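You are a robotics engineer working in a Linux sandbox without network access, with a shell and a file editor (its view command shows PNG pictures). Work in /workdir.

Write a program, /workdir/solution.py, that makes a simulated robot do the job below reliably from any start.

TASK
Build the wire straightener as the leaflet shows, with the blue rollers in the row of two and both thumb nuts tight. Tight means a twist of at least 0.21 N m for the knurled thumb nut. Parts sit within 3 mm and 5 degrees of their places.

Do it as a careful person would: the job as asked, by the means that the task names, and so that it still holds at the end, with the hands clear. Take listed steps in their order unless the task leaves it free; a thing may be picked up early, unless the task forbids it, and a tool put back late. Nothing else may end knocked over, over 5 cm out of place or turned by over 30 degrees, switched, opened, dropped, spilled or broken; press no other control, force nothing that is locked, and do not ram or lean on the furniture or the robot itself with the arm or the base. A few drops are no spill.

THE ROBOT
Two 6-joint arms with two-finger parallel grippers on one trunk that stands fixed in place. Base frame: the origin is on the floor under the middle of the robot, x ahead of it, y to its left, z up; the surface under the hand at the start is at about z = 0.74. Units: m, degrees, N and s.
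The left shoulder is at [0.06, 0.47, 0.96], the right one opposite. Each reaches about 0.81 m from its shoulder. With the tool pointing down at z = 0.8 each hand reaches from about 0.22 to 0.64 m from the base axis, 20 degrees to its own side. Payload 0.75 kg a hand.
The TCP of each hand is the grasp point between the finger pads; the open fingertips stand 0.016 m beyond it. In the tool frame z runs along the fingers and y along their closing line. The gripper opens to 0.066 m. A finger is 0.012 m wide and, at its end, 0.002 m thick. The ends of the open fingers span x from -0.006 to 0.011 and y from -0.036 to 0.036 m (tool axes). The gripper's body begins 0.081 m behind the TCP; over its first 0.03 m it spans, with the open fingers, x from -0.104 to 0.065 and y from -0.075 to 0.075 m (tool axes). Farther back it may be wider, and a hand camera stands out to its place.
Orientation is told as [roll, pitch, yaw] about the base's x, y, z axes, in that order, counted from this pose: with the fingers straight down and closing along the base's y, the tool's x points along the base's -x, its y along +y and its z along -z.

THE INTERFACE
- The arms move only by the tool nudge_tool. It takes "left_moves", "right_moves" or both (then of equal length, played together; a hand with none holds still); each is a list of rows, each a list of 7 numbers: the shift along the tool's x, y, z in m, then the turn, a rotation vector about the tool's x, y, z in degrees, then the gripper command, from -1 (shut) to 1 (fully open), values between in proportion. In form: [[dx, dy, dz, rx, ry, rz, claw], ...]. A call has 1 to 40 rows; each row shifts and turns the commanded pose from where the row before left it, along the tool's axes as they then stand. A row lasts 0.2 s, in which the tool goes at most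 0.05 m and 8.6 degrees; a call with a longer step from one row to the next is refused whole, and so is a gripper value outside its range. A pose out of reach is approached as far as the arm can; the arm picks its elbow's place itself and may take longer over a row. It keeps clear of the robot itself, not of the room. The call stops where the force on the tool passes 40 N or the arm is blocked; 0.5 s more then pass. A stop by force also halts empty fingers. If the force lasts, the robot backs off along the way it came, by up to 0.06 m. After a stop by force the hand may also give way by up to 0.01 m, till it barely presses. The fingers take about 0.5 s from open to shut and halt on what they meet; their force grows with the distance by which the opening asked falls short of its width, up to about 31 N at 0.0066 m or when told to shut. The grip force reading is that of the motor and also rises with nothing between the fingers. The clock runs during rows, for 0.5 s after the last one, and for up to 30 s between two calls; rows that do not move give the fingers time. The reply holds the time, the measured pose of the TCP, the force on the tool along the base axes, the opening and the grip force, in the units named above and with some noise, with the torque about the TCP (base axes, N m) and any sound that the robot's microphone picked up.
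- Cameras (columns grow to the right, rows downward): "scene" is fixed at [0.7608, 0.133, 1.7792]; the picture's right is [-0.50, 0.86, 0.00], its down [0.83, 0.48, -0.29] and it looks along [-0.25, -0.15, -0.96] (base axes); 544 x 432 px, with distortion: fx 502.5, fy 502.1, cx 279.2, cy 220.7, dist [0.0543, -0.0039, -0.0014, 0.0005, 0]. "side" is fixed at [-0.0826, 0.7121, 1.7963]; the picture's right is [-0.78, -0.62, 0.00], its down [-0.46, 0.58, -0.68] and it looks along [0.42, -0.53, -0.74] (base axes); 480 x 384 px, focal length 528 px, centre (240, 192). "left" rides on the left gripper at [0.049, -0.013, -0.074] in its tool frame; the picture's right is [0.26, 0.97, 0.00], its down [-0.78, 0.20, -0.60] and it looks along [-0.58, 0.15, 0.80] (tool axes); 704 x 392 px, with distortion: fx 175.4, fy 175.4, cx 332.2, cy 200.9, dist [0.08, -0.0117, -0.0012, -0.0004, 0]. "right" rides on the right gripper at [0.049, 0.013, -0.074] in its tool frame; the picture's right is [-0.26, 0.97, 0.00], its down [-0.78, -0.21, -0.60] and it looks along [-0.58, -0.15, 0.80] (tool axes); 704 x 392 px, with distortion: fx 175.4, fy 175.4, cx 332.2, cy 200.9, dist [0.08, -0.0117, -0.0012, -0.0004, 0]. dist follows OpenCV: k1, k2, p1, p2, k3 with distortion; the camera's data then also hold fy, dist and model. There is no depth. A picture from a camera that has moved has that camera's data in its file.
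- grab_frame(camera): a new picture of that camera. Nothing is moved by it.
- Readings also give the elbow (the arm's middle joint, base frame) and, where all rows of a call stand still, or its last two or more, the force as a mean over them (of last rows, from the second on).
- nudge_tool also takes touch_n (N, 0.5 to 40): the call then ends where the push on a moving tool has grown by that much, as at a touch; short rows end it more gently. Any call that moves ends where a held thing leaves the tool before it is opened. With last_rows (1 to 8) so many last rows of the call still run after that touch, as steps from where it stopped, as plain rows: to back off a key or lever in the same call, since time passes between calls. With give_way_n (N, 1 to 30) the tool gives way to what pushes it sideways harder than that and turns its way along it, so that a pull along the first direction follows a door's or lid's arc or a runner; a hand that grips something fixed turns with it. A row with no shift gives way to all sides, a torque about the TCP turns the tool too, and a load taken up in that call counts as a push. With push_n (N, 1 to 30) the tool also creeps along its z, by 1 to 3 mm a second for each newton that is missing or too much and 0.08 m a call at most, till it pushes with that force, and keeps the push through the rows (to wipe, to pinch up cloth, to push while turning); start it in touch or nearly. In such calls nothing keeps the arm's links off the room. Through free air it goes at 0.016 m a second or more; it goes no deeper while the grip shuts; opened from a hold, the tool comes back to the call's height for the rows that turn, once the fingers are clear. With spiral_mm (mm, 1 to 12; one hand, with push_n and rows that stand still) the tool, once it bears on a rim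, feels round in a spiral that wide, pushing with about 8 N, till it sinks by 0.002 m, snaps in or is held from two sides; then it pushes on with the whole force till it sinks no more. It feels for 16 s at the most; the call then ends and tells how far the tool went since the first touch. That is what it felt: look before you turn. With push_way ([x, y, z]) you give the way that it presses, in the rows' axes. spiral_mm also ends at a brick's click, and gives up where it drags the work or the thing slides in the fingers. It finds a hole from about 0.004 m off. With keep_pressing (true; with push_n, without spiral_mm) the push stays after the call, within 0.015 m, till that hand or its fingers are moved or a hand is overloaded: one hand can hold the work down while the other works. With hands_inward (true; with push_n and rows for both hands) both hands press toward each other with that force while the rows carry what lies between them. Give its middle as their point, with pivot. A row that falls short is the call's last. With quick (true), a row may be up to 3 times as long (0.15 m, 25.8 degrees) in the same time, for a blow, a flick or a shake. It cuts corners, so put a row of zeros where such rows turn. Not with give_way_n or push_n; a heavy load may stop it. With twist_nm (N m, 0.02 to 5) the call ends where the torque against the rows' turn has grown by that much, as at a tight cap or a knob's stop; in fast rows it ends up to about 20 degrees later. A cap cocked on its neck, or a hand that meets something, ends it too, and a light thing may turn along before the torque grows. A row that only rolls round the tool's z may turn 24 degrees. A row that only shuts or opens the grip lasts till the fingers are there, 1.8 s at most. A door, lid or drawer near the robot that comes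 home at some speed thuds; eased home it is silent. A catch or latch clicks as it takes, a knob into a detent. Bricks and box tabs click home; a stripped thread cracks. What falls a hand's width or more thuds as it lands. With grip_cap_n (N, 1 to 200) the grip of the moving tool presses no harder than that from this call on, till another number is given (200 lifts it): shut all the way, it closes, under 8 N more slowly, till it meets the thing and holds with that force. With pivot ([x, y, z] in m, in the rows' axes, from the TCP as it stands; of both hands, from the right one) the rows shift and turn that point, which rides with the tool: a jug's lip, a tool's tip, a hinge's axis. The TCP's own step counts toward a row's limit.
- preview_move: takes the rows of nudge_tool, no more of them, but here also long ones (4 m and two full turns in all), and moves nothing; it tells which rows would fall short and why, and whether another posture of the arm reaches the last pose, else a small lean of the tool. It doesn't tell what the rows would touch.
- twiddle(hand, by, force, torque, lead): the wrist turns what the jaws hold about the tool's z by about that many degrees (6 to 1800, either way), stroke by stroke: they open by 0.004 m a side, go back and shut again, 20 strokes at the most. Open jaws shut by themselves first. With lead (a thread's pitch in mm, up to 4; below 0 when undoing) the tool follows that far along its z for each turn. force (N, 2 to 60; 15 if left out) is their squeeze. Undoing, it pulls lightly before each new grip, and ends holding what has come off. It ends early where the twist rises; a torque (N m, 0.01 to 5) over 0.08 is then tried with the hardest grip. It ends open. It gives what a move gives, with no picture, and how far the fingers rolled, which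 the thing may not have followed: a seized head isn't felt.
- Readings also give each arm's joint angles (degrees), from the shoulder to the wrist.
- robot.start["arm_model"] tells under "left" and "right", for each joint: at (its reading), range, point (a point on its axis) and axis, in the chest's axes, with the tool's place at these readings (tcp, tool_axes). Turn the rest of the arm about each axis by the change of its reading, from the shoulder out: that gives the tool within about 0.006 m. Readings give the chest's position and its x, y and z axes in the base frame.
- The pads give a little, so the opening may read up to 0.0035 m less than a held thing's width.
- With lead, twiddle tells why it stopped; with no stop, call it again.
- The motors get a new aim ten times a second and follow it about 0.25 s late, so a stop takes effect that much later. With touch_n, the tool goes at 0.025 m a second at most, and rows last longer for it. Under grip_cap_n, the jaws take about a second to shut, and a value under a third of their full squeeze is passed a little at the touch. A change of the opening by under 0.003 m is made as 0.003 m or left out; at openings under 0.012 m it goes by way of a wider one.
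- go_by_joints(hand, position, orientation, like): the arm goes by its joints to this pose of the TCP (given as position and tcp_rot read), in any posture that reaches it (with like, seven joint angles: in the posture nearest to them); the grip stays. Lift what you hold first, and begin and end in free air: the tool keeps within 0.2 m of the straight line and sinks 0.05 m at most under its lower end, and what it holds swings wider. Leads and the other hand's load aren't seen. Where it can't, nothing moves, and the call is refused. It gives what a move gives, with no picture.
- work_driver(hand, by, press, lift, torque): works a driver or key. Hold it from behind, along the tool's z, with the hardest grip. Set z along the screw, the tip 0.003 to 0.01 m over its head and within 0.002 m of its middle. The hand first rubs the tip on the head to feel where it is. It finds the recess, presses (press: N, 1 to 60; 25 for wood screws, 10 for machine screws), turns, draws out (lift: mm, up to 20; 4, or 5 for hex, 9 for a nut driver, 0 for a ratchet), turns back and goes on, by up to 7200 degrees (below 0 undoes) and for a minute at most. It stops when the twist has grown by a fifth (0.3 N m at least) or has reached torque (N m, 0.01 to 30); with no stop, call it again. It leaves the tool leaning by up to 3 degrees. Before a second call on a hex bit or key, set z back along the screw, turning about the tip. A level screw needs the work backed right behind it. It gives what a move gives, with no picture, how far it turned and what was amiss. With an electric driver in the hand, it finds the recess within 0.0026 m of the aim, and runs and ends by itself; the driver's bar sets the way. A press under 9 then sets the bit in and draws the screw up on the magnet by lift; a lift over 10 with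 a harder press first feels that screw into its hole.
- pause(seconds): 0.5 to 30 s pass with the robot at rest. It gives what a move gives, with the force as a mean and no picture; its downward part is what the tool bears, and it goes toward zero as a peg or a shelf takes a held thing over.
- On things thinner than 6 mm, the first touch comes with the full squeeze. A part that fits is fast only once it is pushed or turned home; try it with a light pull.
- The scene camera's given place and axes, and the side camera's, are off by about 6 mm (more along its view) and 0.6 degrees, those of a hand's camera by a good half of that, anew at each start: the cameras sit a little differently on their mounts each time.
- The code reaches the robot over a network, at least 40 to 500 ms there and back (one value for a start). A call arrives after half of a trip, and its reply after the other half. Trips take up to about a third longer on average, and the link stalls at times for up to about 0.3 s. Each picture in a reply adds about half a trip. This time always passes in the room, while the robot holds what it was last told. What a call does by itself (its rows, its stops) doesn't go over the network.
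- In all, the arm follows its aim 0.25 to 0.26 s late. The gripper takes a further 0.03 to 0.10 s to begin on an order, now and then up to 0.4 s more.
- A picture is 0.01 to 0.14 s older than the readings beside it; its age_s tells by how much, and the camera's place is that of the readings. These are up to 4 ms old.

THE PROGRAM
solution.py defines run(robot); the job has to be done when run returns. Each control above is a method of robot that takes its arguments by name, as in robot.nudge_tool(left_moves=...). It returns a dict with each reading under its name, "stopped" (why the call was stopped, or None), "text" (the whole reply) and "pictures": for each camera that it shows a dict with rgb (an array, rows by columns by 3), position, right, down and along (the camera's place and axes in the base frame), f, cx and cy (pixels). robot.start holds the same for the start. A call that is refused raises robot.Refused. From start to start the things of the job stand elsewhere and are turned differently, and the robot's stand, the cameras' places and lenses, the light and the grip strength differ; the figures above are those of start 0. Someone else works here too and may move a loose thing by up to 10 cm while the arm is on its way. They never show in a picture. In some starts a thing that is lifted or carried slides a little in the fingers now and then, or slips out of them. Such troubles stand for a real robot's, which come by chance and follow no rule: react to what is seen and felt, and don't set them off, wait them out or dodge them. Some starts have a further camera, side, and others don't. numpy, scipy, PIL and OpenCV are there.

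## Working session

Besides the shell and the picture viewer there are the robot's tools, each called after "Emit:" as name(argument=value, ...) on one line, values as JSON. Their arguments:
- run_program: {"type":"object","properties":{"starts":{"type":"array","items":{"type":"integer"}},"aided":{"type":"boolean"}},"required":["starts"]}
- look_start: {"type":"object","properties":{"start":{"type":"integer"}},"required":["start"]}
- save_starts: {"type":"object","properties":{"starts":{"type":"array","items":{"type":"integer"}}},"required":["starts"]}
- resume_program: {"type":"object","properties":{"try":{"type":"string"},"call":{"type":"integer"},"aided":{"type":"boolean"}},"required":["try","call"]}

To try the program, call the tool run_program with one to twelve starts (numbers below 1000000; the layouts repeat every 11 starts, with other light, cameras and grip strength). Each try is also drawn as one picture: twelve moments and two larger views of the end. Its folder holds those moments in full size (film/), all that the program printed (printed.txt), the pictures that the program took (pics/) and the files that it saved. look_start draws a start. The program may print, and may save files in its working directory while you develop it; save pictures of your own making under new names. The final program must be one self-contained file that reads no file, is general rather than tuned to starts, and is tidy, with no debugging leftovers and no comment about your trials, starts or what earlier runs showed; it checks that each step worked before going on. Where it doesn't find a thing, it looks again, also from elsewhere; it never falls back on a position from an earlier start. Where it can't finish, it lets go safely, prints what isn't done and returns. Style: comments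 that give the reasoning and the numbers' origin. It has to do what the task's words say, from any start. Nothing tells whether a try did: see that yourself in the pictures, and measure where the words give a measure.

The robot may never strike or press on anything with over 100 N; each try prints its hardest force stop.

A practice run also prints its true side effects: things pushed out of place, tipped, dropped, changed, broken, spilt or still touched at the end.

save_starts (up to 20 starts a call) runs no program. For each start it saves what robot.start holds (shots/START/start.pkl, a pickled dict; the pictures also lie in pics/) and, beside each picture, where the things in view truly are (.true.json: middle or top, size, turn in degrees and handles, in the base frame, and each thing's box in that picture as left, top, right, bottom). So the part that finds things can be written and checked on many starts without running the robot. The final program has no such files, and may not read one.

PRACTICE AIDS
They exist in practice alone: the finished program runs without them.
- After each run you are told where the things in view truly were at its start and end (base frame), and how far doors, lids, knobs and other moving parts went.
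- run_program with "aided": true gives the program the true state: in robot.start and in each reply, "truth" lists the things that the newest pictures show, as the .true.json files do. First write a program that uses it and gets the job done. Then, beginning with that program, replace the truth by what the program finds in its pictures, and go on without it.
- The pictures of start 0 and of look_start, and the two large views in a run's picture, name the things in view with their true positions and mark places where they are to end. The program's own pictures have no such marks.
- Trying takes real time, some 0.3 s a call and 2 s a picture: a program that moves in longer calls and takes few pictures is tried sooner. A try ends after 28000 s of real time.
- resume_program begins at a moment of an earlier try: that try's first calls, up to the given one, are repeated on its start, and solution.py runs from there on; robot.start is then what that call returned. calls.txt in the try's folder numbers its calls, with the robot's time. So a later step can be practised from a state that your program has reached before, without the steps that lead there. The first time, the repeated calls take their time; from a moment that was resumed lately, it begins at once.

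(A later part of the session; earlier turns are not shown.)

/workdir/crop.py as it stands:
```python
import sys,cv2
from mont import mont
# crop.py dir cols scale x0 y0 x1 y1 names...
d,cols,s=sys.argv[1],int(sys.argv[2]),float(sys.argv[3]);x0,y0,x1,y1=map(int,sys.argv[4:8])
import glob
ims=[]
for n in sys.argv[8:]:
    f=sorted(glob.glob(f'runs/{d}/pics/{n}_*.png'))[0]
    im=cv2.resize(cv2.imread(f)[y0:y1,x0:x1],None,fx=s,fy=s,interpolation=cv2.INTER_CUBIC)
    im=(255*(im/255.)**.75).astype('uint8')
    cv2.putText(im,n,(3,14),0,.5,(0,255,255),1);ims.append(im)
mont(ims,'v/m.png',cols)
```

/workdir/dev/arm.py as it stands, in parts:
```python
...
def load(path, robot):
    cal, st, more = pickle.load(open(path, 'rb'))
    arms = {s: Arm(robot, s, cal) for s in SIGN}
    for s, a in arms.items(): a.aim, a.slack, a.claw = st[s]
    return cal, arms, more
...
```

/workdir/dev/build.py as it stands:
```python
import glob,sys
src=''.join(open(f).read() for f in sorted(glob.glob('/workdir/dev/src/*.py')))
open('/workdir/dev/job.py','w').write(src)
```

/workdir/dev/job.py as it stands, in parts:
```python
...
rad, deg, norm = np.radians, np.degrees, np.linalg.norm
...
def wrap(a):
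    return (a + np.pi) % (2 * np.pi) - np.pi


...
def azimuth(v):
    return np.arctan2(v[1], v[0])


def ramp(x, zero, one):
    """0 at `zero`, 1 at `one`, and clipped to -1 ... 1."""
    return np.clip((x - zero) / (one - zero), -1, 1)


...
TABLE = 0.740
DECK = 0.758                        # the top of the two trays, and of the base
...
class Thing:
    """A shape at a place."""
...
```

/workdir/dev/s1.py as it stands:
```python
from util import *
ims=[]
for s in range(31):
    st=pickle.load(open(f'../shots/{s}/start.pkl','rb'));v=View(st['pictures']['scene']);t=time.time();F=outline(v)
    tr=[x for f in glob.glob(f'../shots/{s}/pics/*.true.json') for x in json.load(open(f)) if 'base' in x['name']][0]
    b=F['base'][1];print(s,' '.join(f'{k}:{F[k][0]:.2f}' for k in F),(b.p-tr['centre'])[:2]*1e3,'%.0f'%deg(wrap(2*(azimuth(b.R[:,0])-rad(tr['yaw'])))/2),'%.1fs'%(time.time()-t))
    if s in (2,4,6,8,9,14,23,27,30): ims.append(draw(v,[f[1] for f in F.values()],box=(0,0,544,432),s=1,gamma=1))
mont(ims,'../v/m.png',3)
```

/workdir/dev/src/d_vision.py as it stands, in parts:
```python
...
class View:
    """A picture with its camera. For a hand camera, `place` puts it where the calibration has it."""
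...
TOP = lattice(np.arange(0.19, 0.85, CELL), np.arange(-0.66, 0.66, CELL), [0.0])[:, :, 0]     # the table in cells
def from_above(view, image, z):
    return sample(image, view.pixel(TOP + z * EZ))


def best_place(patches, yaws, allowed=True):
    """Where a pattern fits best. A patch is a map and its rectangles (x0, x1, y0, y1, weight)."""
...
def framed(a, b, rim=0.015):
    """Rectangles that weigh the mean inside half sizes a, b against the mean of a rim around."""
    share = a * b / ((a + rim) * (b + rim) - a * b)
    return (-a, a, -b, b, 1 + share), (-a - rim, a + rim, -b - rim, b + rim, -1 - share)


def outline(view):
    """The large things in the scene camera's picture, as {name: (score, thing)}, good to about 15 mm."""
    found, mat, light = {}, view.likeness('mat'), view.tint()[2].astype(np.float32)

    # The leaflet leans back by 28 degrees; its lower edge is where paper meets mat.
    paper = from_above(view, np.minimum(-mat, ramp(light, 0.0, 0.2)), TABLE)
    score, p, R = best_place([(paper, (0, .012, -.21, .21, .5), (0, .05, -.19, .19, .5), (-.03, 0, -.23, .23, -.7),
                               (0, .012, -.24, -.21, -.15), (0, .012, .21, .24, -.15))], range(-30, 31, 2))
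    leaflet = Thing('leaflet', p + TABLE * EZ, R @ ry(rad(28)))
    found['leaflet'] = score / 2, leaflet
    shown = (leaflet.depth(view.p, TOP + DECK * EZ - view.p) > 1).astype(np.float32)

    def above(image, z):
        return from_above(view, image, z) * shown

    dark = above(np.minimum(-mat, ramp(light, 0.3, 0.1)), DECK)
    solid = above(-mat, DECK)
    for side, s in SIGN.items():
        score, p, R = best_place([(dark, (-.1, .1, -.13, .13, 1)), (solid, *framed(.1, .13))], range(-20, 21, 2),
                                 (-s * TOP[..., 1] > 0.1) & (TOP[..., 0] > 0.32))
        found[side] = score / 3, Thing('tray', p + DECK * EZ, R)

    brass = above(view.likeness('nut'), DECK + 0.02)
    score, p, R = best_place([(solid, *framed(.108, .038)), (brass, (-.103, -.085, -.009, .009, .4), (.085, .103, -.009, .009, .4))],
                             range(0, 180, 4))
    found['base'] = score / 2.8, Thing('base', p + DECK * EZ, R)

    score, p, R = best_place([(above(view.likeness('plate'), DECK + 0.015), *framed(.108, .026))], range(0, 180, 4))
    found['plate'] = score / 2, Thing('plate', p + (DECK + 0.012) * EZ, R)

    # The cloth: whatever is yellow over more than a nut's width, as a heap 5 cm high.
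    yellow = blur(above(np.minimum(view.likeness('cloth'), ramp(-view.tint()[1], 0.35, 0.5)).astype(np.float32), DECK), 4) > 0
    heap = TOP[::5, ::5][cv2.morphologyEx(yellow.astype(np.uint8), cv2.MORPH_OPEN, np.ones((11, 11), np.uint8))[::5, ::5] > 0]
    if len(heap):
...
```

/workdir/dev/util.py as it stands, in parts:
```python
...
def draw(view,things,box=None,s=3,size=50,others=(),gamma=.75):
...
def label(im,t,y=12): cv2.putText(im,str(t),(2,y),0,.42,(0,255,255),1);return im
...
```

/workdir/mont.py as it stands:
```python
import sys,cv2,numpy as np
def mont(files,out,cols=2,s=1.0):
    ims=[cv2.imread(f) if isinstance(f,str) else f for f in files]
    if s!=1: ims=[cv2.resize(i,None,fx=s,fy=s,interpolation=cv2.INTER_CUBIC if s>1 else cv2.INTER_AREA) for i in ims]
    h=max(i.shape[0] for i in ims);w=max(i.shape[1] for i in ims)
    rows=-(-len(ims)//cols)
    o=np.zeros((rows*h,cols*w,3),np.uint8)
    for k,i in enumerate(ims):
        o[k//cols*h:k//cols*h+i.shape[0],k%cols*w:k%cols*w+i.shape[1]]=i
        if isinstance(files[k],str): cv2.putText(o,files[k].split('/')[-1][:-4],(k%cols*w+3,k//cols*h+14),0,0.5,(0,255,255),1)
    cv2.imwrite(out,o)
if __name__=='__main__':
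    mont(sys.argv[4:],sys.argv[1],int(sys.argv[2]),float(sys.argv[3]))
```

View /workdir/start0/pics/000_scene.png

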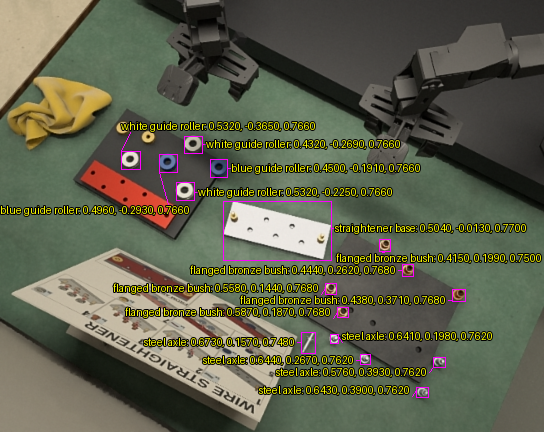

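```bash
cd /workdir/dev; sed -i "s/for x in json.load(open(f)) if/for x in json.load(open(f))['things'] if/" s1.py; python3 s1.py
```

```text
0 leaflet:0.66 left:0.84 right:0.86 base:0.63 plate:0.85 cloth:1.00 [  19. -545.] 42 1.2s
1 leaflet:0.76 left:0.73 right:0.67 base:0.76 plate:0.91 cloth:1.00 [ 8. -3.] 1 1.3s
2 leaflet:0.71 left:0.89 right:0.77 base:0.81 plate:0.89 cloth:1.00 [-12.  -2.] 0 1.3s
3 leaflet:0.66 left:0.86 right:0.88 base:0.60 plate:0.80 cloth:1.00 [ -26. -500.] -16 1.2s
4 leaflet:0.64 left:0.88 right:0.84 base:0.61 plate:0.86 cloth:1.00 [  39. -584.] -13 1.2s
5 leaflet:0.66 left:0.88 right:0.89 base:0.61 plate:0.90 cloth:1.00 [  -2. -529.] -68 1.2s
6 leaflet:0.68 left:0.86 right:0.72 base:0.64 plate:0.86 cloth:1.00 [-1. 10.] 1 1.2s
7 leaflet:0.64 left:0.85 right:0.86 base:0.61 plate:0.86 cloth:1.00 [ -19. -486.] 59 1.2s
8 leaflet:0.67 left:0.84 right:0.76 base:0.56 plate:0.87 cloth:1.00 [ -61. -523.] 14 1.2s
9 leaflet:0.73 left:0.79 right:0.77 base:0.64 plate:0.89 cloth:1.00 [6. 0.] 0 1.3s
10 leaflet:0.61 left:0.87 right:0.88 base:0.60 plate:0.85 cloth:1.00 [ -37. -565.] -28 1.3s
11 leaflet:0.66 left:0.82 right:0.85 base:0.48 plate:0.76 cloth:1.00 [-2.  7.] -2 1.2s
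12 leaflet:0.72 left:0.81 right:0.67 base:0.73 plate:0.83 cloth:1.00 [11.  3.] 1 1.2s
13 leaflet:0.71 left:0.82 right:0.80 base:0.50 plate:0.89 cloth:1.00 [ -27. -476.] -68 1.2s
14 leaflet:0.66 left:0.84 right:0.83 base:0.65 plate:0.88 cloth:1.00 [-8.  1.] 0 1.2s
15 leaflet:0.64 left:0.86 right:0.85 base:0.58 plate:0.88 cloth:1.00 [  36. -602.] -17 1.2s
16 leaflet:0.67 left:0.78 right:0.80 base:0.68 plate:0.88 cloth:1.00 [-11.  -1.] 0 1.3s
17 leaflet:0.65 left:0.88 right:0.82 base:0.57 plate:0.86 cloth:1.00 [ -19. -518.] 65 1.3s
18 leaflet:0.74 left:0.87 right:0.77 base:0.58 plate:0.87 cloth:1.00 [-7.  0.] -1 1.3s
19 leaflet:0.67 left:0.87 right:0.81 base:0.55 plate:0.88 cloth:1.00 [ -70. -513.] 14 1.3s
20 leaflet:0.75 left:0.76 right:0.75 base:0.72 plate:0.89 cloth:1.00 [ 9. -3.] 0 1.2s
21 leaflet:0.64 left:0.86 right:0.90 base:0.55 plate:0.86 cloth:1.00 [ -22. -556.] -32 1.2s
22 leaflet:0.64 left:0.87 right:0.81 base:0.49 plate:0.73 cloth:1.00 [ 4. -5.] -2 1.2s
23 leaflet:0.73 left:0.85 right:0.79 base:0.71 plate:0.90 cloth:1.00 [2. 3.] 1 1.2s
24 leaflet:0.69 left:0.78 right:0.77 base:0.53 plate:0.87 cloth:1.00 [-3.  1.] 0 1.2s
25 leaflet:0.62 left:0.84 right:0.86 base:0.65 plate:0.77 cloth:1.00 [ -35. -491.] -20 1.3s
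26 leaflet:0.55 left:0.88 right:0.84 base:0.44 plate:0.77 cloth:1.00 [ 0. -8.] -1 1.2s
27 leaflet:0.68 left:0.84 right:0.86 base:0.54 plate:0.89 cloth:1.00 [  13. -526.] -56 1.3s
28 leaflet:0.71 left:0.89 right:0.78 base:0.57 plate:0.88 cloth:1.00 [-7. 10.] 1 1.3s
29 leaflet:0.72 left:0.88 right:0.87 base:0.59 plate:0.86 cloth:1.00 [ -52. -471.] 59 1.2s
30 leaflet:0.63 left:0.87 right:0.83 base:0.59 plate:0.87 cloth:1.00 [ -55. -517.] 22 1.2s
```

```bash
cd /workdir/dev; python3 - <<'E'
s=open('src/d_vision.py').read()
s=s.replace("""    score, p, R = best_place([(solid, *framed(.108, .038)), (brass, (-.103, -.085, -.009, .009, .4), (.085, .103, -.009, .009, .4))],
                             range(0, 180, 4))
""","""    posts = (-.103, -.085, -.009, .009, .4), (.085, .103, -.009, .009, .4)
    between = (TOP[..., 1] > found['right'][1].p[1] + 0.1) & (TOP[..., 1] < found['left'][1].p[1] - 0.1)
    score, p, R = best_place([(solid, *framed(.108, .038)), (brass, *posts)], range(0, 180, 4), between)
""")
open('src/d_vision.py','w').write(s)
E
python3 s1.py
```

```text
0 leaflet:0.66 left:0.84 right:0.86 base:0.59 plate:0.85 cloth:1.00 [10. -5.] -2 1.3s
1 leaflet:0.76 left:0.73 right:0.67 base:0.76 plate:0.91 cloth:1.00 [ 8. -3.] 1 1.3s
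2 leaflet:0.71 left:0.89 right:0.77 base:0.81 plate:0.89 cloth:1.00 [-12.  -2.] 0 1.2s
3 leaflet:0.66 left:0.86 right:0.88 base:0.37 plate:0.80 cloth:1.00 [  7. -11.] 0 1.1s
4 leaflet:0.64 left:0.88 right:0.84 base:0.42 plate:0.86 cloth:1.00 [9. 7.] -1 1.1s
5 leaflet:0.66 left:0.88 right:0.89 base:0.52 plate:0.90 cloth:1.00 [-8.  8.] 0 1.1s
6 leaflet:0.68 left:0.86 right:0.72 base:0.64 plate:0.86 cloth:1.00 [-1. 10.] 1 1.0s
7 leaflet:0.64 left:0.85 right:0.86 base:0.37 plate:0.86 cloth:1.00 [8. 3.] -1 1.1s
8 leaflet:0.67 left:0.84 right:0.76 base:0.41 plate:0.87 cloth:1.00 [ 5. -4.] 2 1.2s
9 leaflet:0.73 left:0.79 right:0.77 base:0.64 plate:0.89 cloth:1.00 [6. 0.] 0 1.2s
10 leaflet:0.61 left:0.87 right:0.88 base:0.40 plate:0.85 cloth:1.00 [ 197. -139.] -80 1.1s
11 leaflet:0.66 left:0.82 right:0.85 base:0.48 plate:0.76 cloth:1.00 [-2.  7.] -2 1.1s
12 leaflet:0.72 left:0.81 right:0.67 base:0.73 plate:0.83 cloth:1.00 [11.  3.] 1 1.2s
13 leaflet:0.71 left:0.82 right:0.80 base:0.35 plate:0.89 cloth:1.00 [-6.  1.] 0 1.1s
14 leaflet:0.66 left:0.84 right:0.83 base:0.65 plate:0.88 cloth:1.00 [-8.  1.] 0 1.1s
15 leaflet:0.64 left:0.86 right:0.85 base:0.27 plate:0.88 cloth:1.00 [12.  1.] -1 1.1s
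16 leaflet:0.67 left:0.78 right:0.80 base:0.68 plate:0.88 cloth:1.00 [-11.  -1.] 0 1.2s
17 leaflet:0.65 left:0.88 right:0.82 base:0.40 plate:0.86 cloth:1.00 [-1.  4.] 1 1.2s
18 leaflet:0.74 left:0.87 right:0.77 base:0.58 plate:0.87 cloth:1.00 [-7.  0.] -1 1.2s
19 leaflet:0.67 left:0.87 right:0.81 base:0.48 plate:0.88 cloth:1.00 [-4.  6.] -2 1.2s
20 leaflet:0.75 left:0.76 right:0.75 base:0.72 plate:0.89 cloth:1.00 [ 9. -3.] 0 1.2s
21 leaflet:0.64 left:0.86 right:0.90 base:0.54 plate:0.86 cloth:1.00 [ 8. -1.] 0 1.2s
22 leaflet:0.64 left:0.87 right:0.81 base:0.49 plate:0.73 cloth:1.00 [ 4. -5.] -2 1.2s
23 leaflet:0.73 left:0.85 right:0.79 base:0.71 plate:0.90 cloth:1.00 [2. 3.] 1 1.1s
24 leaflet:0.69 left:0.78 right:0.77 base:0.53 plate:0.87 cloth:1.00 [-3.  1.] 0 1.1s
25 leaflet:0.62 left:0.84 right:0.86 base:0.35 plate:0.77 cloth:1.00 [ 4. 10.] 0 1.1s
26 leaflet:0.55 left:0.88 right:0.84 base:0.44 plate:0.77 cloth:1.00 [ 0. -8.] -1 1.2s
27 leaflet:0.68 left:0.84 right:0.86 base:0.48 plate:0.89 cloth:1.00 [1. 8.] 0 1.1s
28 leaflet:0.71 left:0.89 right:0.78 base:0.57 plate:0.88 cloth:1.00 [-7. 10.] 1 1.1s
29 leaflet:0.72 left:0.88 right:0.87 base:0.31 plate:0.86 cloth:1.00 [-13.   9.] -1 1.1s
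30 leaflet:0.63 left:0.87 right:0.83 base:0.35 plate:0.87 cloth:1.00 [ 8. -7.] -2 1.2s
```

```bash
cd /workdir/dev; cat > s2.py <<'E'
from util import *
ims=[]
for s in (10,15,29,3,2,9):
    st=pickle.load(open(f'../shots/{s}/start.pkl','rb'));v=View(st['pictures']['scene']);F=outline(v)
    ims.append(label(draw(v,[f[1] for f in F.values()],box=(0,0,544,432),s=1,gamma=1),s))
mont(ims,'../v/m.png',3)
E
python3 s2.py
```

```text
(no output)
```

View /workdir/v/m.png

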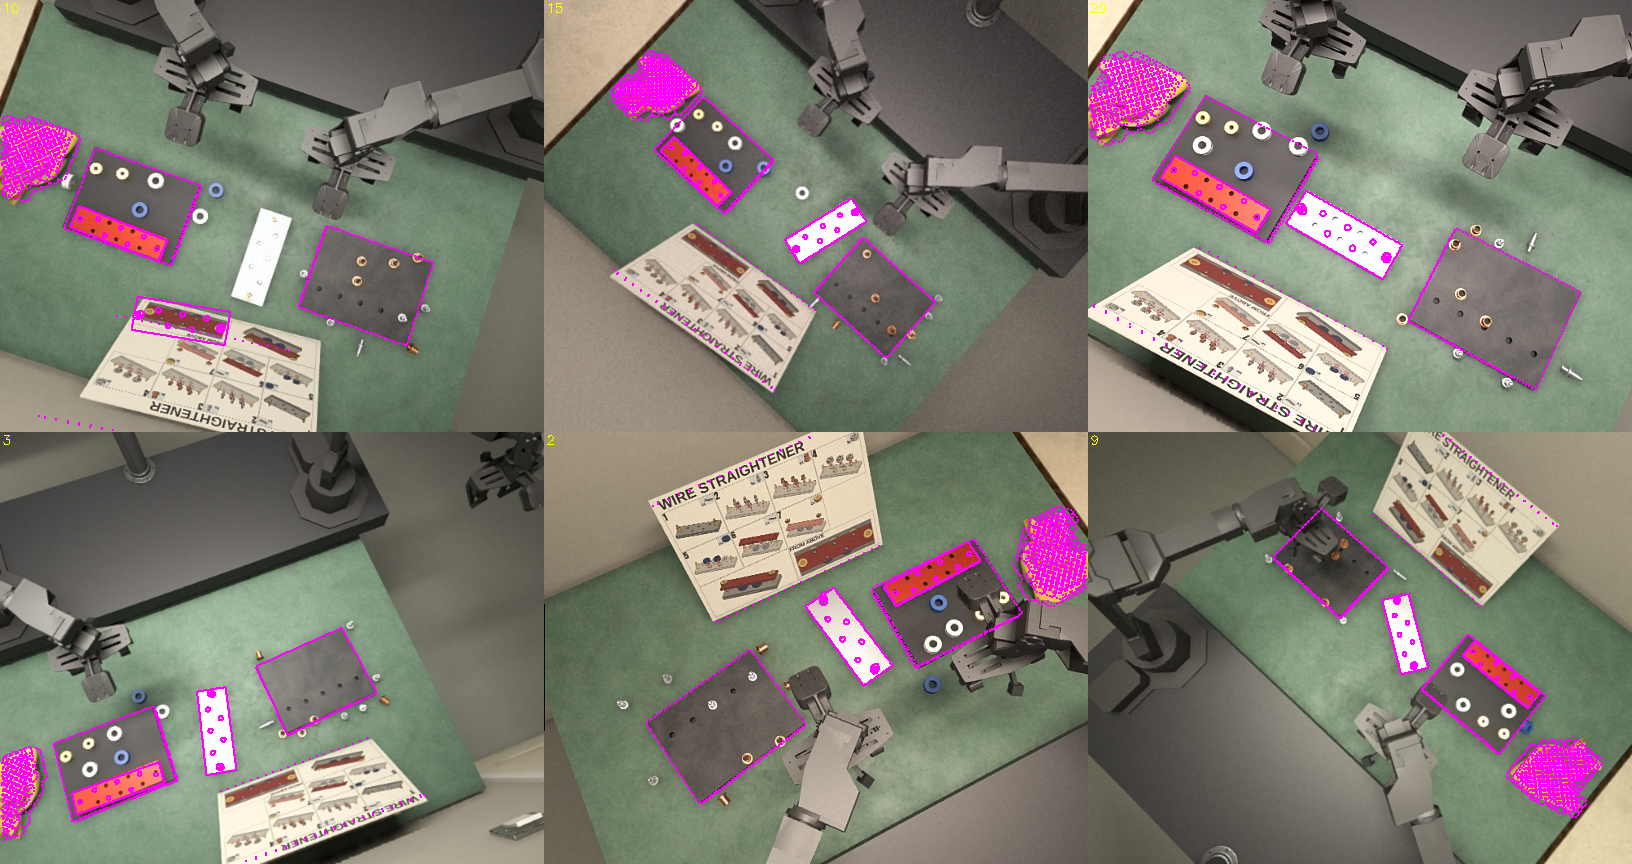

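```bash
cd /workdir/dev; python3 - <<'E'
s=open('src/d_vision.py').read()
a=s.index("    # The leaflet leans back by 28");b=s.index("    leaflet = Thing('leaflet'")
s=s[:a]+"""    # The leaflet leans back by 28 degrees; its lower edge is where paper meets mat.
    paper = from_above(view, np.minimum(-mat, ramp(light, -0.3, -0.1)), TABLE)
    ends = (0, .012, -.25, -.21, -.2), (0, .012, .21, .25, -.2)
    score, p, R = best_place([(paper, (0, .012, -.21, .21, .7), (0, .05, -.19, .19, .3)),
                              (from_above(view, -mat, TABLE), (-.02, 0, -.21, .21, -.6), *ends)],
                             range(-30, 31, 2), TOP[..., 0] > 0.6)
"""+s[b:]
a=s.index("    brass = above(");b=s.index("    found['base']")
s=s[:a]+"""    between = (TOP[..., 1] > found['right'][1].p[1] + 0.1) & (TOP[..., 1] < found['left'][1].p[1] - 0.1)
    score, p, R = best_place([(above(np.minimum(-mat, ramp(light, 0.25, 0.45)), DECK), *framed(.108, .038))],
                             range(0, 180, 4), between)
"""+s[b:].replace("score / 2.8","score / 2")
open('src/d_vision.py','w').write(s)
E
cat > s1.py <<'E'
from util import *
ims=[]
for s in range(31):
    st=pickle.load(open(f'../shots/{s}/start.pkl','rb'));v=View(st['pictures']['scene']);t=time.time();F=outline(v)
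    tr=[x for f in glob.glob(f'../shots/{s}/pics/*.true.json') for x in json.load(open(f))['things'] if 'base' in x['name']][0]
    b=F['base'][1];L=F['leaflet'][1];print(s,s%11,' '.join(f'{F[k][0]:.2f}' for k in F),(b.p-tr['centre'])[:2]*1e3,'%.0f'%deg(wrap(2*(azimuth(b.R[:,0])-rad(tr['yaw'])))/2),L.p[:2],'%.0f'%deg(azimuth(L.R[:,0])),F['left'][1].p[:2],F['right'][1].p[:2],tr['centre'][:2],tr['yaw'])
E
python3 s1.py | sort -k2,2n -k1,1n
```

```text
0 0 0.77 0.84 0.86 0.87 0.85 1.00 [ 7. -5.] -2 [ 0.69 -0.08] 4 [0.54 0.24] [ 0.54 -0.32] [0.504, -0.013] -74.0
11 0 0.82 0.82 0.85 0.87 0.76 1.00 [-2.  7.] -2 [ 0.69 -0.07] 4 [0.53 0.26] [ 0.53 -0.31] [0.504, -0.013] -74.0
22 0 0.79 0.87 0.81 0.85 0.73 1.00 [ 4. -5.] 2 [ 0.69 -0.08] 4 [0.54 0.24] [ 0.54 -0.32] [0.504, -0.013] -74.0
1 1 0.89 0.73 0.67 0.87 0.91 1.00 [11. -3.] 1 [ 0.73 -0.06] 0 [0.55 0.23] [ 0.55 -0.33] [0.56, -0.006] 19.0
12 1 0.85 0.81 0.67 0.86 0.83 1.00 [11.  3.] 1 [ 0.74 -0.05] 0 [0.55 0.24] [ 0.55 -0.33] [0.56, -0.006] 19.0
23 1 0.86 0.85 0.79 0.88 0.90 1.00 [2. 3.] 1 [ 0.73 -0.05] 0 [0.54 0.24] [ 0.54 -0.33] [0.56, -0.006] 19.0
2 2 0.85 0.89 0.77 0.90 0.89 1.00 [-12.  -2.] 0 [0.71 0.04] 0 [0.49 0.32] [ 0.52 -0.22] [0.556, 0.005] 8.0
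13 2 0.84 0.82 0.80 0.62 0.89 1.00 [-261.  214.] -52 [0.72 0.04] 0 [0.5  0.32] [ 0.52 -0.22] [0.556, 0.005] 8.0
24 2 0.79 0.78 0.77 0.84 0.87 1.00 [-3.  4.] 0 [0.72 0.05] 0 [0.5  0.32] [ 0.53 -0.22] [0.556, 0.005] 8.0
3 3 0.80 0.86 0.88 0.86 0.80 1.00 [  4. -11.] 0 [0.72 0.1 ] -2 [0.53 0.23] [ 0.54 -0.33] [0.552, -0.052] 168.0
14 3 0.80 0.84 0.83 0.89 0.88 1.00 [-5.  1.] 0 [0.71 0.11] -2 [0.52 0.24] [ 0.52 -0.32] [0.552, -0.052] 168.0
25 3 0.74 0.84 0.86 0.83 0.77 1.00 [ 4. 10.] 0 [0.72 0.11] -2 [0.53 0.25] [ 0.54 -0.31] [0.552, -0.052] 168.0
4 4 0.75 0.88 0.84 0.85 0.86 1.00 [6. 7.] -1 [0.7  0.01] 6 [0.54 0.31] [ 0.54 -0.28] [0.484, 0.08] 165.0
15 4 0.77 0.86 0.85 0.76 0.88 1.00 [12.  1.] -1 [0.7  0.01] 6 [0.54 0.3 ] [ 0.55 -0.29] [0.484, 0.08] 165.0
26 4 0.72 0.88 0.84 0.86 0.77 1.00 [ 3. -8.] -1 [ 0.69 -0.01] 8 [0.53 0.29] [ 0.54 -0.3 ] [0.484, 0.08] 165.0
5 5 0.81 0.88 0.89 0.90 0.90 1.00 [-8.  8.] 0 [ 0.72 -0.06] -6 [0.58 0.21] [ 0.57 -0.37] [0.546, -0.059] 36.0
16 5 0.80 0.78 0.80 0.89 0.88 1.00 [-11.  -1.] 0 [ 0.72 -0.06] -4 [0.57 0.2 ] [ 0.58 -0.39] [0.546, -0.059] 36.0
27 5 0.80 0.84 0.86 0.64 0.89 1.00 [22. 23.] 0 [ 0.73 -0.06] -4 [0.58 0.2 ] [ 0.59 -0.38] [0.546, -0.059] 36.0
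6 6 0.79 0.86 0.72 0.78 0.86 1.00 [-1. 10.] 1 [0.7  0.07] 4 [0.5  0.38] [ 0.54 -0.21] [0.527, 0.05] 79.0
17 6 0.80 0.88 0.82 0.85 0.86 1.00 [-1.  4.] 1 [0.69 0.06] 4 [0.5  0.37] [ 0.53 -0.22] [0.527, 0.05] 79.0
28 6 0.85 0.89 0.78 0.56 0.88 1.00 [-7. 10.] 1 [0.69 0.07] 4 [0.49 0.38] [ 0.52 -0.21] [0.527, 0.05] 79.0
7 7 0.78 0.85 0.86 0.89 0.86 1.00 [8. 0.] -1 [ 0.71 -0.1 ] 0 [0.54 0.25] [ 0.54 -0.32] [0.545, -0.066] -91.0
18 7 0.86 0.87 0.77 0.84 0.87 1.00 [-4. -3.] -1 [ 0.7 -0.1] 0 [0.53 0.25] [ 0.52 -0.32] [0.545, -0.066] -91.0
29 7 0.86 0.88 0.87 0.76 0.86 1.00 [-16.   9.] -1 [ 0.69 -0.09] 0 [0.52 0.26] [ 0.51 -0.31] [0.545, -0.066] -91.0
8 8 0.77 0.84 0.76 0.74 0.87 1.00 [ 8. -7.] 2 [ 0.72 -0.02] 4 [0.54 0.25] [ 0.54 -0.33] [0.572, -0.053] 130.0
19 8 0.79 0.87 0.81 0.87 0.88 1.00 [-7.  6.] -2 [ 0.7  -0.01] 4 [0.53 0.26] [ 0.53 -0.32] [0.572, -0.054] 130.0
30 8 0.75 0.87 0.83 0.81 0.87 1.00 [ 8. -7.] -2 [ 0.71 -0.02] 4 [0.54 0.24] [ 0.54 -0.34] [0.572, -0.053] 130.0
9 9 0.88 0.79 0.77 0.89 0.89 1.00 [6. 0.] 0 [0.73 0.16] 0 [0.54 0.35] [ 0.54 -0.21] [0.517, 0.054] 56.0
20 9 0.89 0.76 0.75 0.91 0.89 1.00 [ 9. -6.] 0 [0.74 0.15] 0 [0.54 0.34] [ 0.55 -0.22] [0.517, 0.054] 56.0
10 10 0.77 0.87 0.88 0.85 0.85 1.00 [ -1. -13.] 0 [ 0.7  -0.03] 6 [0.53 0.24] [ 0.54 -0.34] [0.548, 0.001] 0.0
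21 10 0.76 0.86 0.90 0.87 0.86 1.00 [ 5. -4.] 0 [ 0.71 -0.02] 4 [0.54 0.25] [ 0.54 -0.32] [0.548, 0.001] 0.0
```

```bash
cd /workdir/dev; sed -i 's/(10,15,29,3,2,9)/(13,27,28,8,15,26)/' s2.py; python3 s2.py
```

```text
(no output)
```

View /workdir/v/m.png

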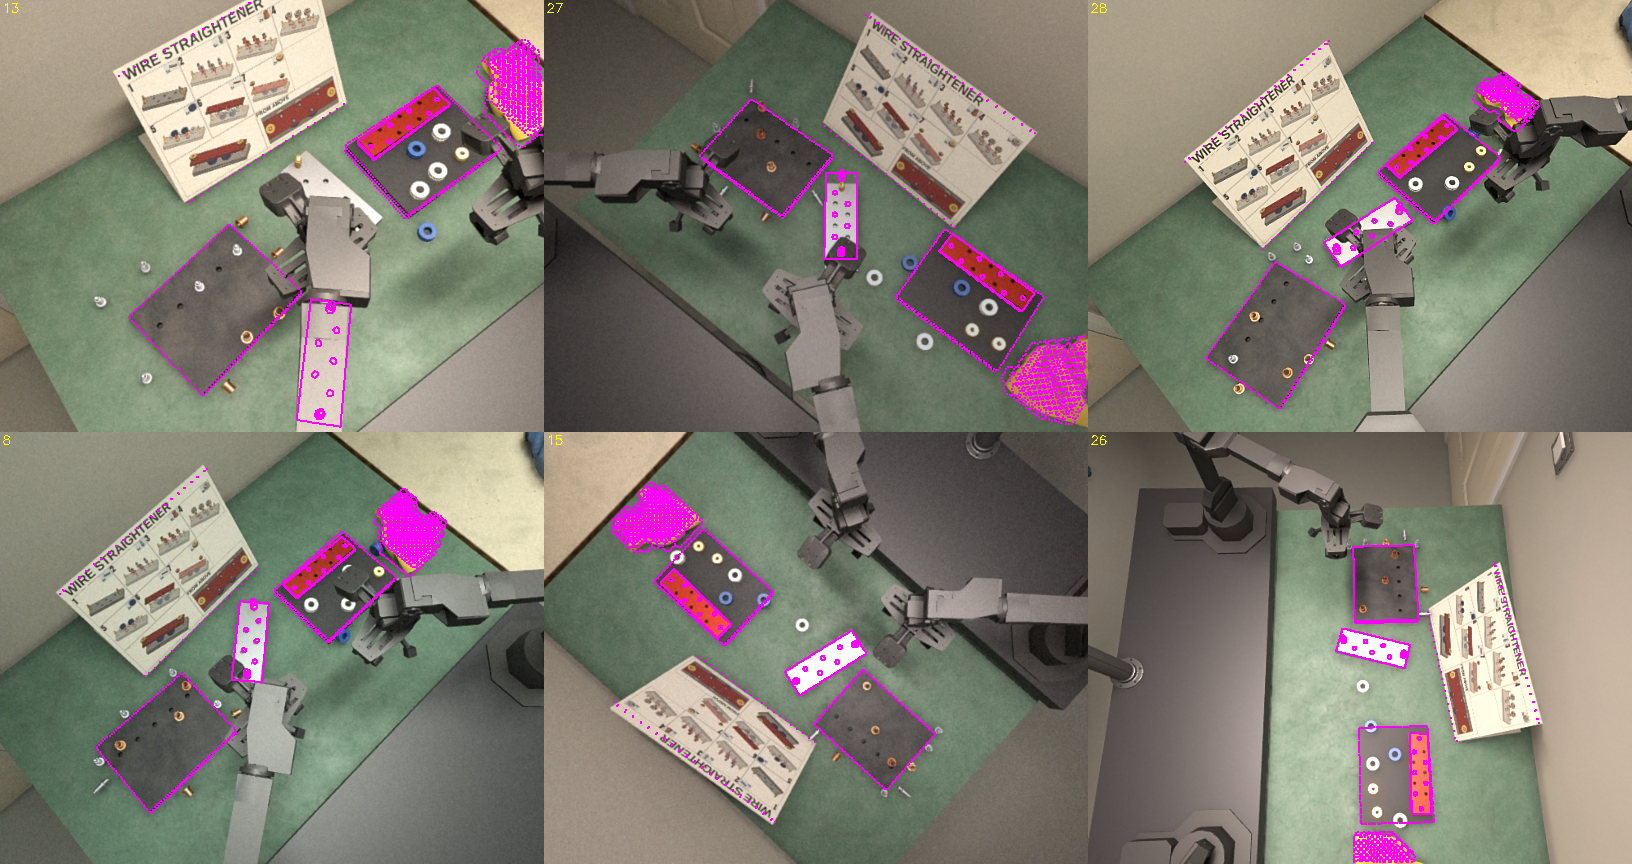

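```bash
cd /workdir; ls runs; ls runs/009_start0 | head -20; cat runs/009_start0/printed.txt | cut -c1-220 | head -50; python3 crop.py 011_start0 4 2 230 0 430 200 460 461 462 463 464 465 466 467
```

```text
002_start10
003_start0
004_start0
005_start0
006_start0
007_start0
008_start0
008_start1
008_start2
009_start0
010_start0
011_start0
012_start0
014_start0
014_start1
calls.txt
dragged.pkl
film
film.png
log.pkl
pics
printed.txt
solution.py
target 0
   settle [-0.14  1.06 -1.83] [ 0.27 -0.19 -0.  ]
   settle [-0.23  1.78 -1.52] [ 0.49  0.04 -0.03]
   settle [ 0.54  0.54 -0.65] [ 0.05 -0.2   0.06]
   end    [0.76 0.16 0.45] [ 0.14 -0.15 -0.03]
target 1
   settle [ 0.35 -0.31 -1.12] [ 0.14 -0.15 -0.03]
   settle [ 0.44 -0.42 -0.93] [ 0.05 -0.2  -0.03]
   settle [-0.03  0.81 -1.1 ] [ 0.41 -0.01 -0.02]
   end    [-0.03  0.71 -0.9 ] [ 0.41 -0.01 -0.02]
target 2
   settle [-2.05 -0.99  0.7 ] [ 0.41 -0.01 -0.02]
   settle [ 0.59 -0.42  0.96] [ 0.14 -0.14 -0.13]
   settle [ 0.47 -0.34  0.05] [-0.04 -0.23 -0.14]
   end    [-0.15 -0.53  0.03] [-0.17  0.01  0.05]
target 3
   settle [ 1.94 -1.55  2.83] [-0.17  0.01  0.05]
   settle [ 1.19 -0.07 -0.56] [-0.17  0.02  0.03]
   settle [ 0.42  1.26 -1.03] [0.18 0.21 0.04]
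   end    [ 0.44  0.36 -0.13] [0.14 0.07 0.08]
closing [0.88 0.46 0.09]
[0.42, 0.04] [34.18 30.58 -0.75] [9.  6.  0.4] 0.0159 [([0.491, -0.014, 0.77], -67.0)]
[0.36, -0.01] [34.28 30.32 -1.53] [-0.3 17.3  6.7] 0.0156 [([0.46, -0.04, 0.77], -44.0)]
[0.3, -0.055] [35.07 17.57 -1.25] [ 7.3  6.4 -0.1] 0.0153 [([0.42, -0.062, 0.77], -21.0)]
[0.25, -0.075] [53.35 18.81 -0.3 ] [11.   6.   0.2] 0.0138 [([0.39, -0.066, 0.77], -12.0)]
  !! None ["left hand out of reach, approached as far as the arm can: row 9 (row 9: the arm would meet the robot's body; short by 0.005 m and 0.0 degrees)"]
[0.22, -0.075] [67.2  19.52  0.47] [15.4 -1.4 -2.3] 0.0132 [([0.368, -0.061, 0.77], -9.0)]
163 179 [-0.26  0.88 -0.68] [ 0.09 -0.02 -0.31] [356.3  -62.22  -5.7 ]
101 114 [ 0.09 -0.12 -0.11] [-0.01 -0.03 -0.02] [356.17 -62.14  -5.68]
162 204 [ 0.57  0.22 -0.83] [ 0.03 -0.1   0.1 ] [355.55 -62.21  -5.75]
113 136 [ 0.01 -0.05 -0.01] [ 0.02 -0.03  0.05] [355.52 -62.21  -5.76]
checkpoint dragged 68Traceback (most recent call last):
  File "/workdir/crop.py", line 8, in <module>
    f=sorted(glob.glob(f'runs/{d}/pics/{n}_*.png'))[0]
      ~~~~~~~~~~~~~~~~~~~~~~~~~~~~~~~~~~~~~~~~~~~~~^^^
IndexError: list index out of range
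```

```bash
cd /workdir; cat runs/009_start0/solution.py | cut -c1-200; ls runs/011_start0/pics/*.png | tail -8
```

```text
import sys
sys.path.insert(0,'/workdir/dev')
from arm import *
def run(robot):
  try: main(Counted(robot))
  finally: pickle.dump(LOG,open('log.pkl','wb'))
def main(robot):
    rng=np.random.default_rng(0)
    cal=Calibration();b=truth(robot.start,'base')[0]
    cal.set_base([*b['centre'][:2],rad(b['yaw'])],[.0005,.0005,.005]);B,Rb=cal.base()
    arms={s:Arm(robot,s,cal) for s in SIGN};L,Rr=arms['left'],arms['right']
    park(L)
    for a in (Rr,L):
        for q in calib_poses(a.side,B,cal.x[-1],5,rng,MOUNT[a.side]):
            a.swing(q);v,x,hit,seen,m=track_base(cal,a.look('cal'))
        if a is Rr: park(a)
    P=np.array([.33,0,.87]);R=tool_axes(bearing('left',P),rad(20))
    L.swing(cal.joints('left',P,R))
    for k in range(4):
        print('target',k);L.settle(P+rng.normal(0,.002,3)*(k>0),R,tol=.0002,tries=3,say=True)
    B,Rb=cal.base();S=min((B+Rb@[s*.094,0,0] for s in (-1,1)),key=lambda s:s[0])
    R=tool_axes(bearing('left',S),rad(15),rad(20));G=S+[0,0,.012]-R@[.003,0,.012]
    print('closing',R[:,1])
    L.grip(.04);L.swing(cal.joints('left',G+[0,0,.06],R));L.settle(G+[0,0,.06],R,.001);L.line(G,R,.012);L.settle(G,R,.001)
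    L.grip(0)
    for w in ([.42,.04],[.36,-.01],[.30,-.055],[.25,-.075],[.22,-.075]):
        S1=np.array([*w,S[2]]);G1=S1+[0,0,.012]-R@[.003,0,.012]
        L.line(G1,R,.01,free=0);L.look('drag');print(w,(L.pose()[0]-G1)*1e3,L.force,L.gap,[(t['centre'],t['yaw']) for t in truth(LOG[-1],'base')])
    L.line(*L.pose(),free=0);L.grip(.04);L.line(L.pose()[0]+[0,0,.08],R)
    L.swing(cal.joints('left',np.array([.33,-.02,.89]),tool_axes(rad(-90),0)));L.look('after')
    b=truth(LOG[-1],'base')[0];cal.set_base([*b['centre'][:2],rad(b['yaw'])],[.003,.003,.02]);B=cal.base()[0]
    for a in (L,Rr):
        for d in (-.03,.03):
            P=B+[d,0,.1];az=bearing(a.side,P);P=P+heading(az)*.02
            a.swing(cal.joints(a.side,P,tool_axes(az,rad(25 if a is L else 8))))
            v,x,hit,seen,m=track_base(cal,a.look('after'));print(hit.sum(),seen.sum(),x[:3]*1e3,deg(x[3:]),cal.x[-3:]*[1e3,1e3,57.3])
        park(a)
    save('dragged',robot,cal,arms)
runs/011_start0/pics/443_right.png
runs/011_start0/pics/452_right.png
runs/011_start0/pics/454_right.png
runs/011_start0/pics/457_right.png
runs/011_start0/pics/460_right.png
runs/011_start0/pics/463_right.png
runs/011_start0/pics/465_right.png
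runs/011_start0/pics/467_right.png
```

```bash
cd /workdir; python3 crop.py 011_start0 2 2.2 160 0 520 230 460 463 465 467
```

```text
(no output)
```

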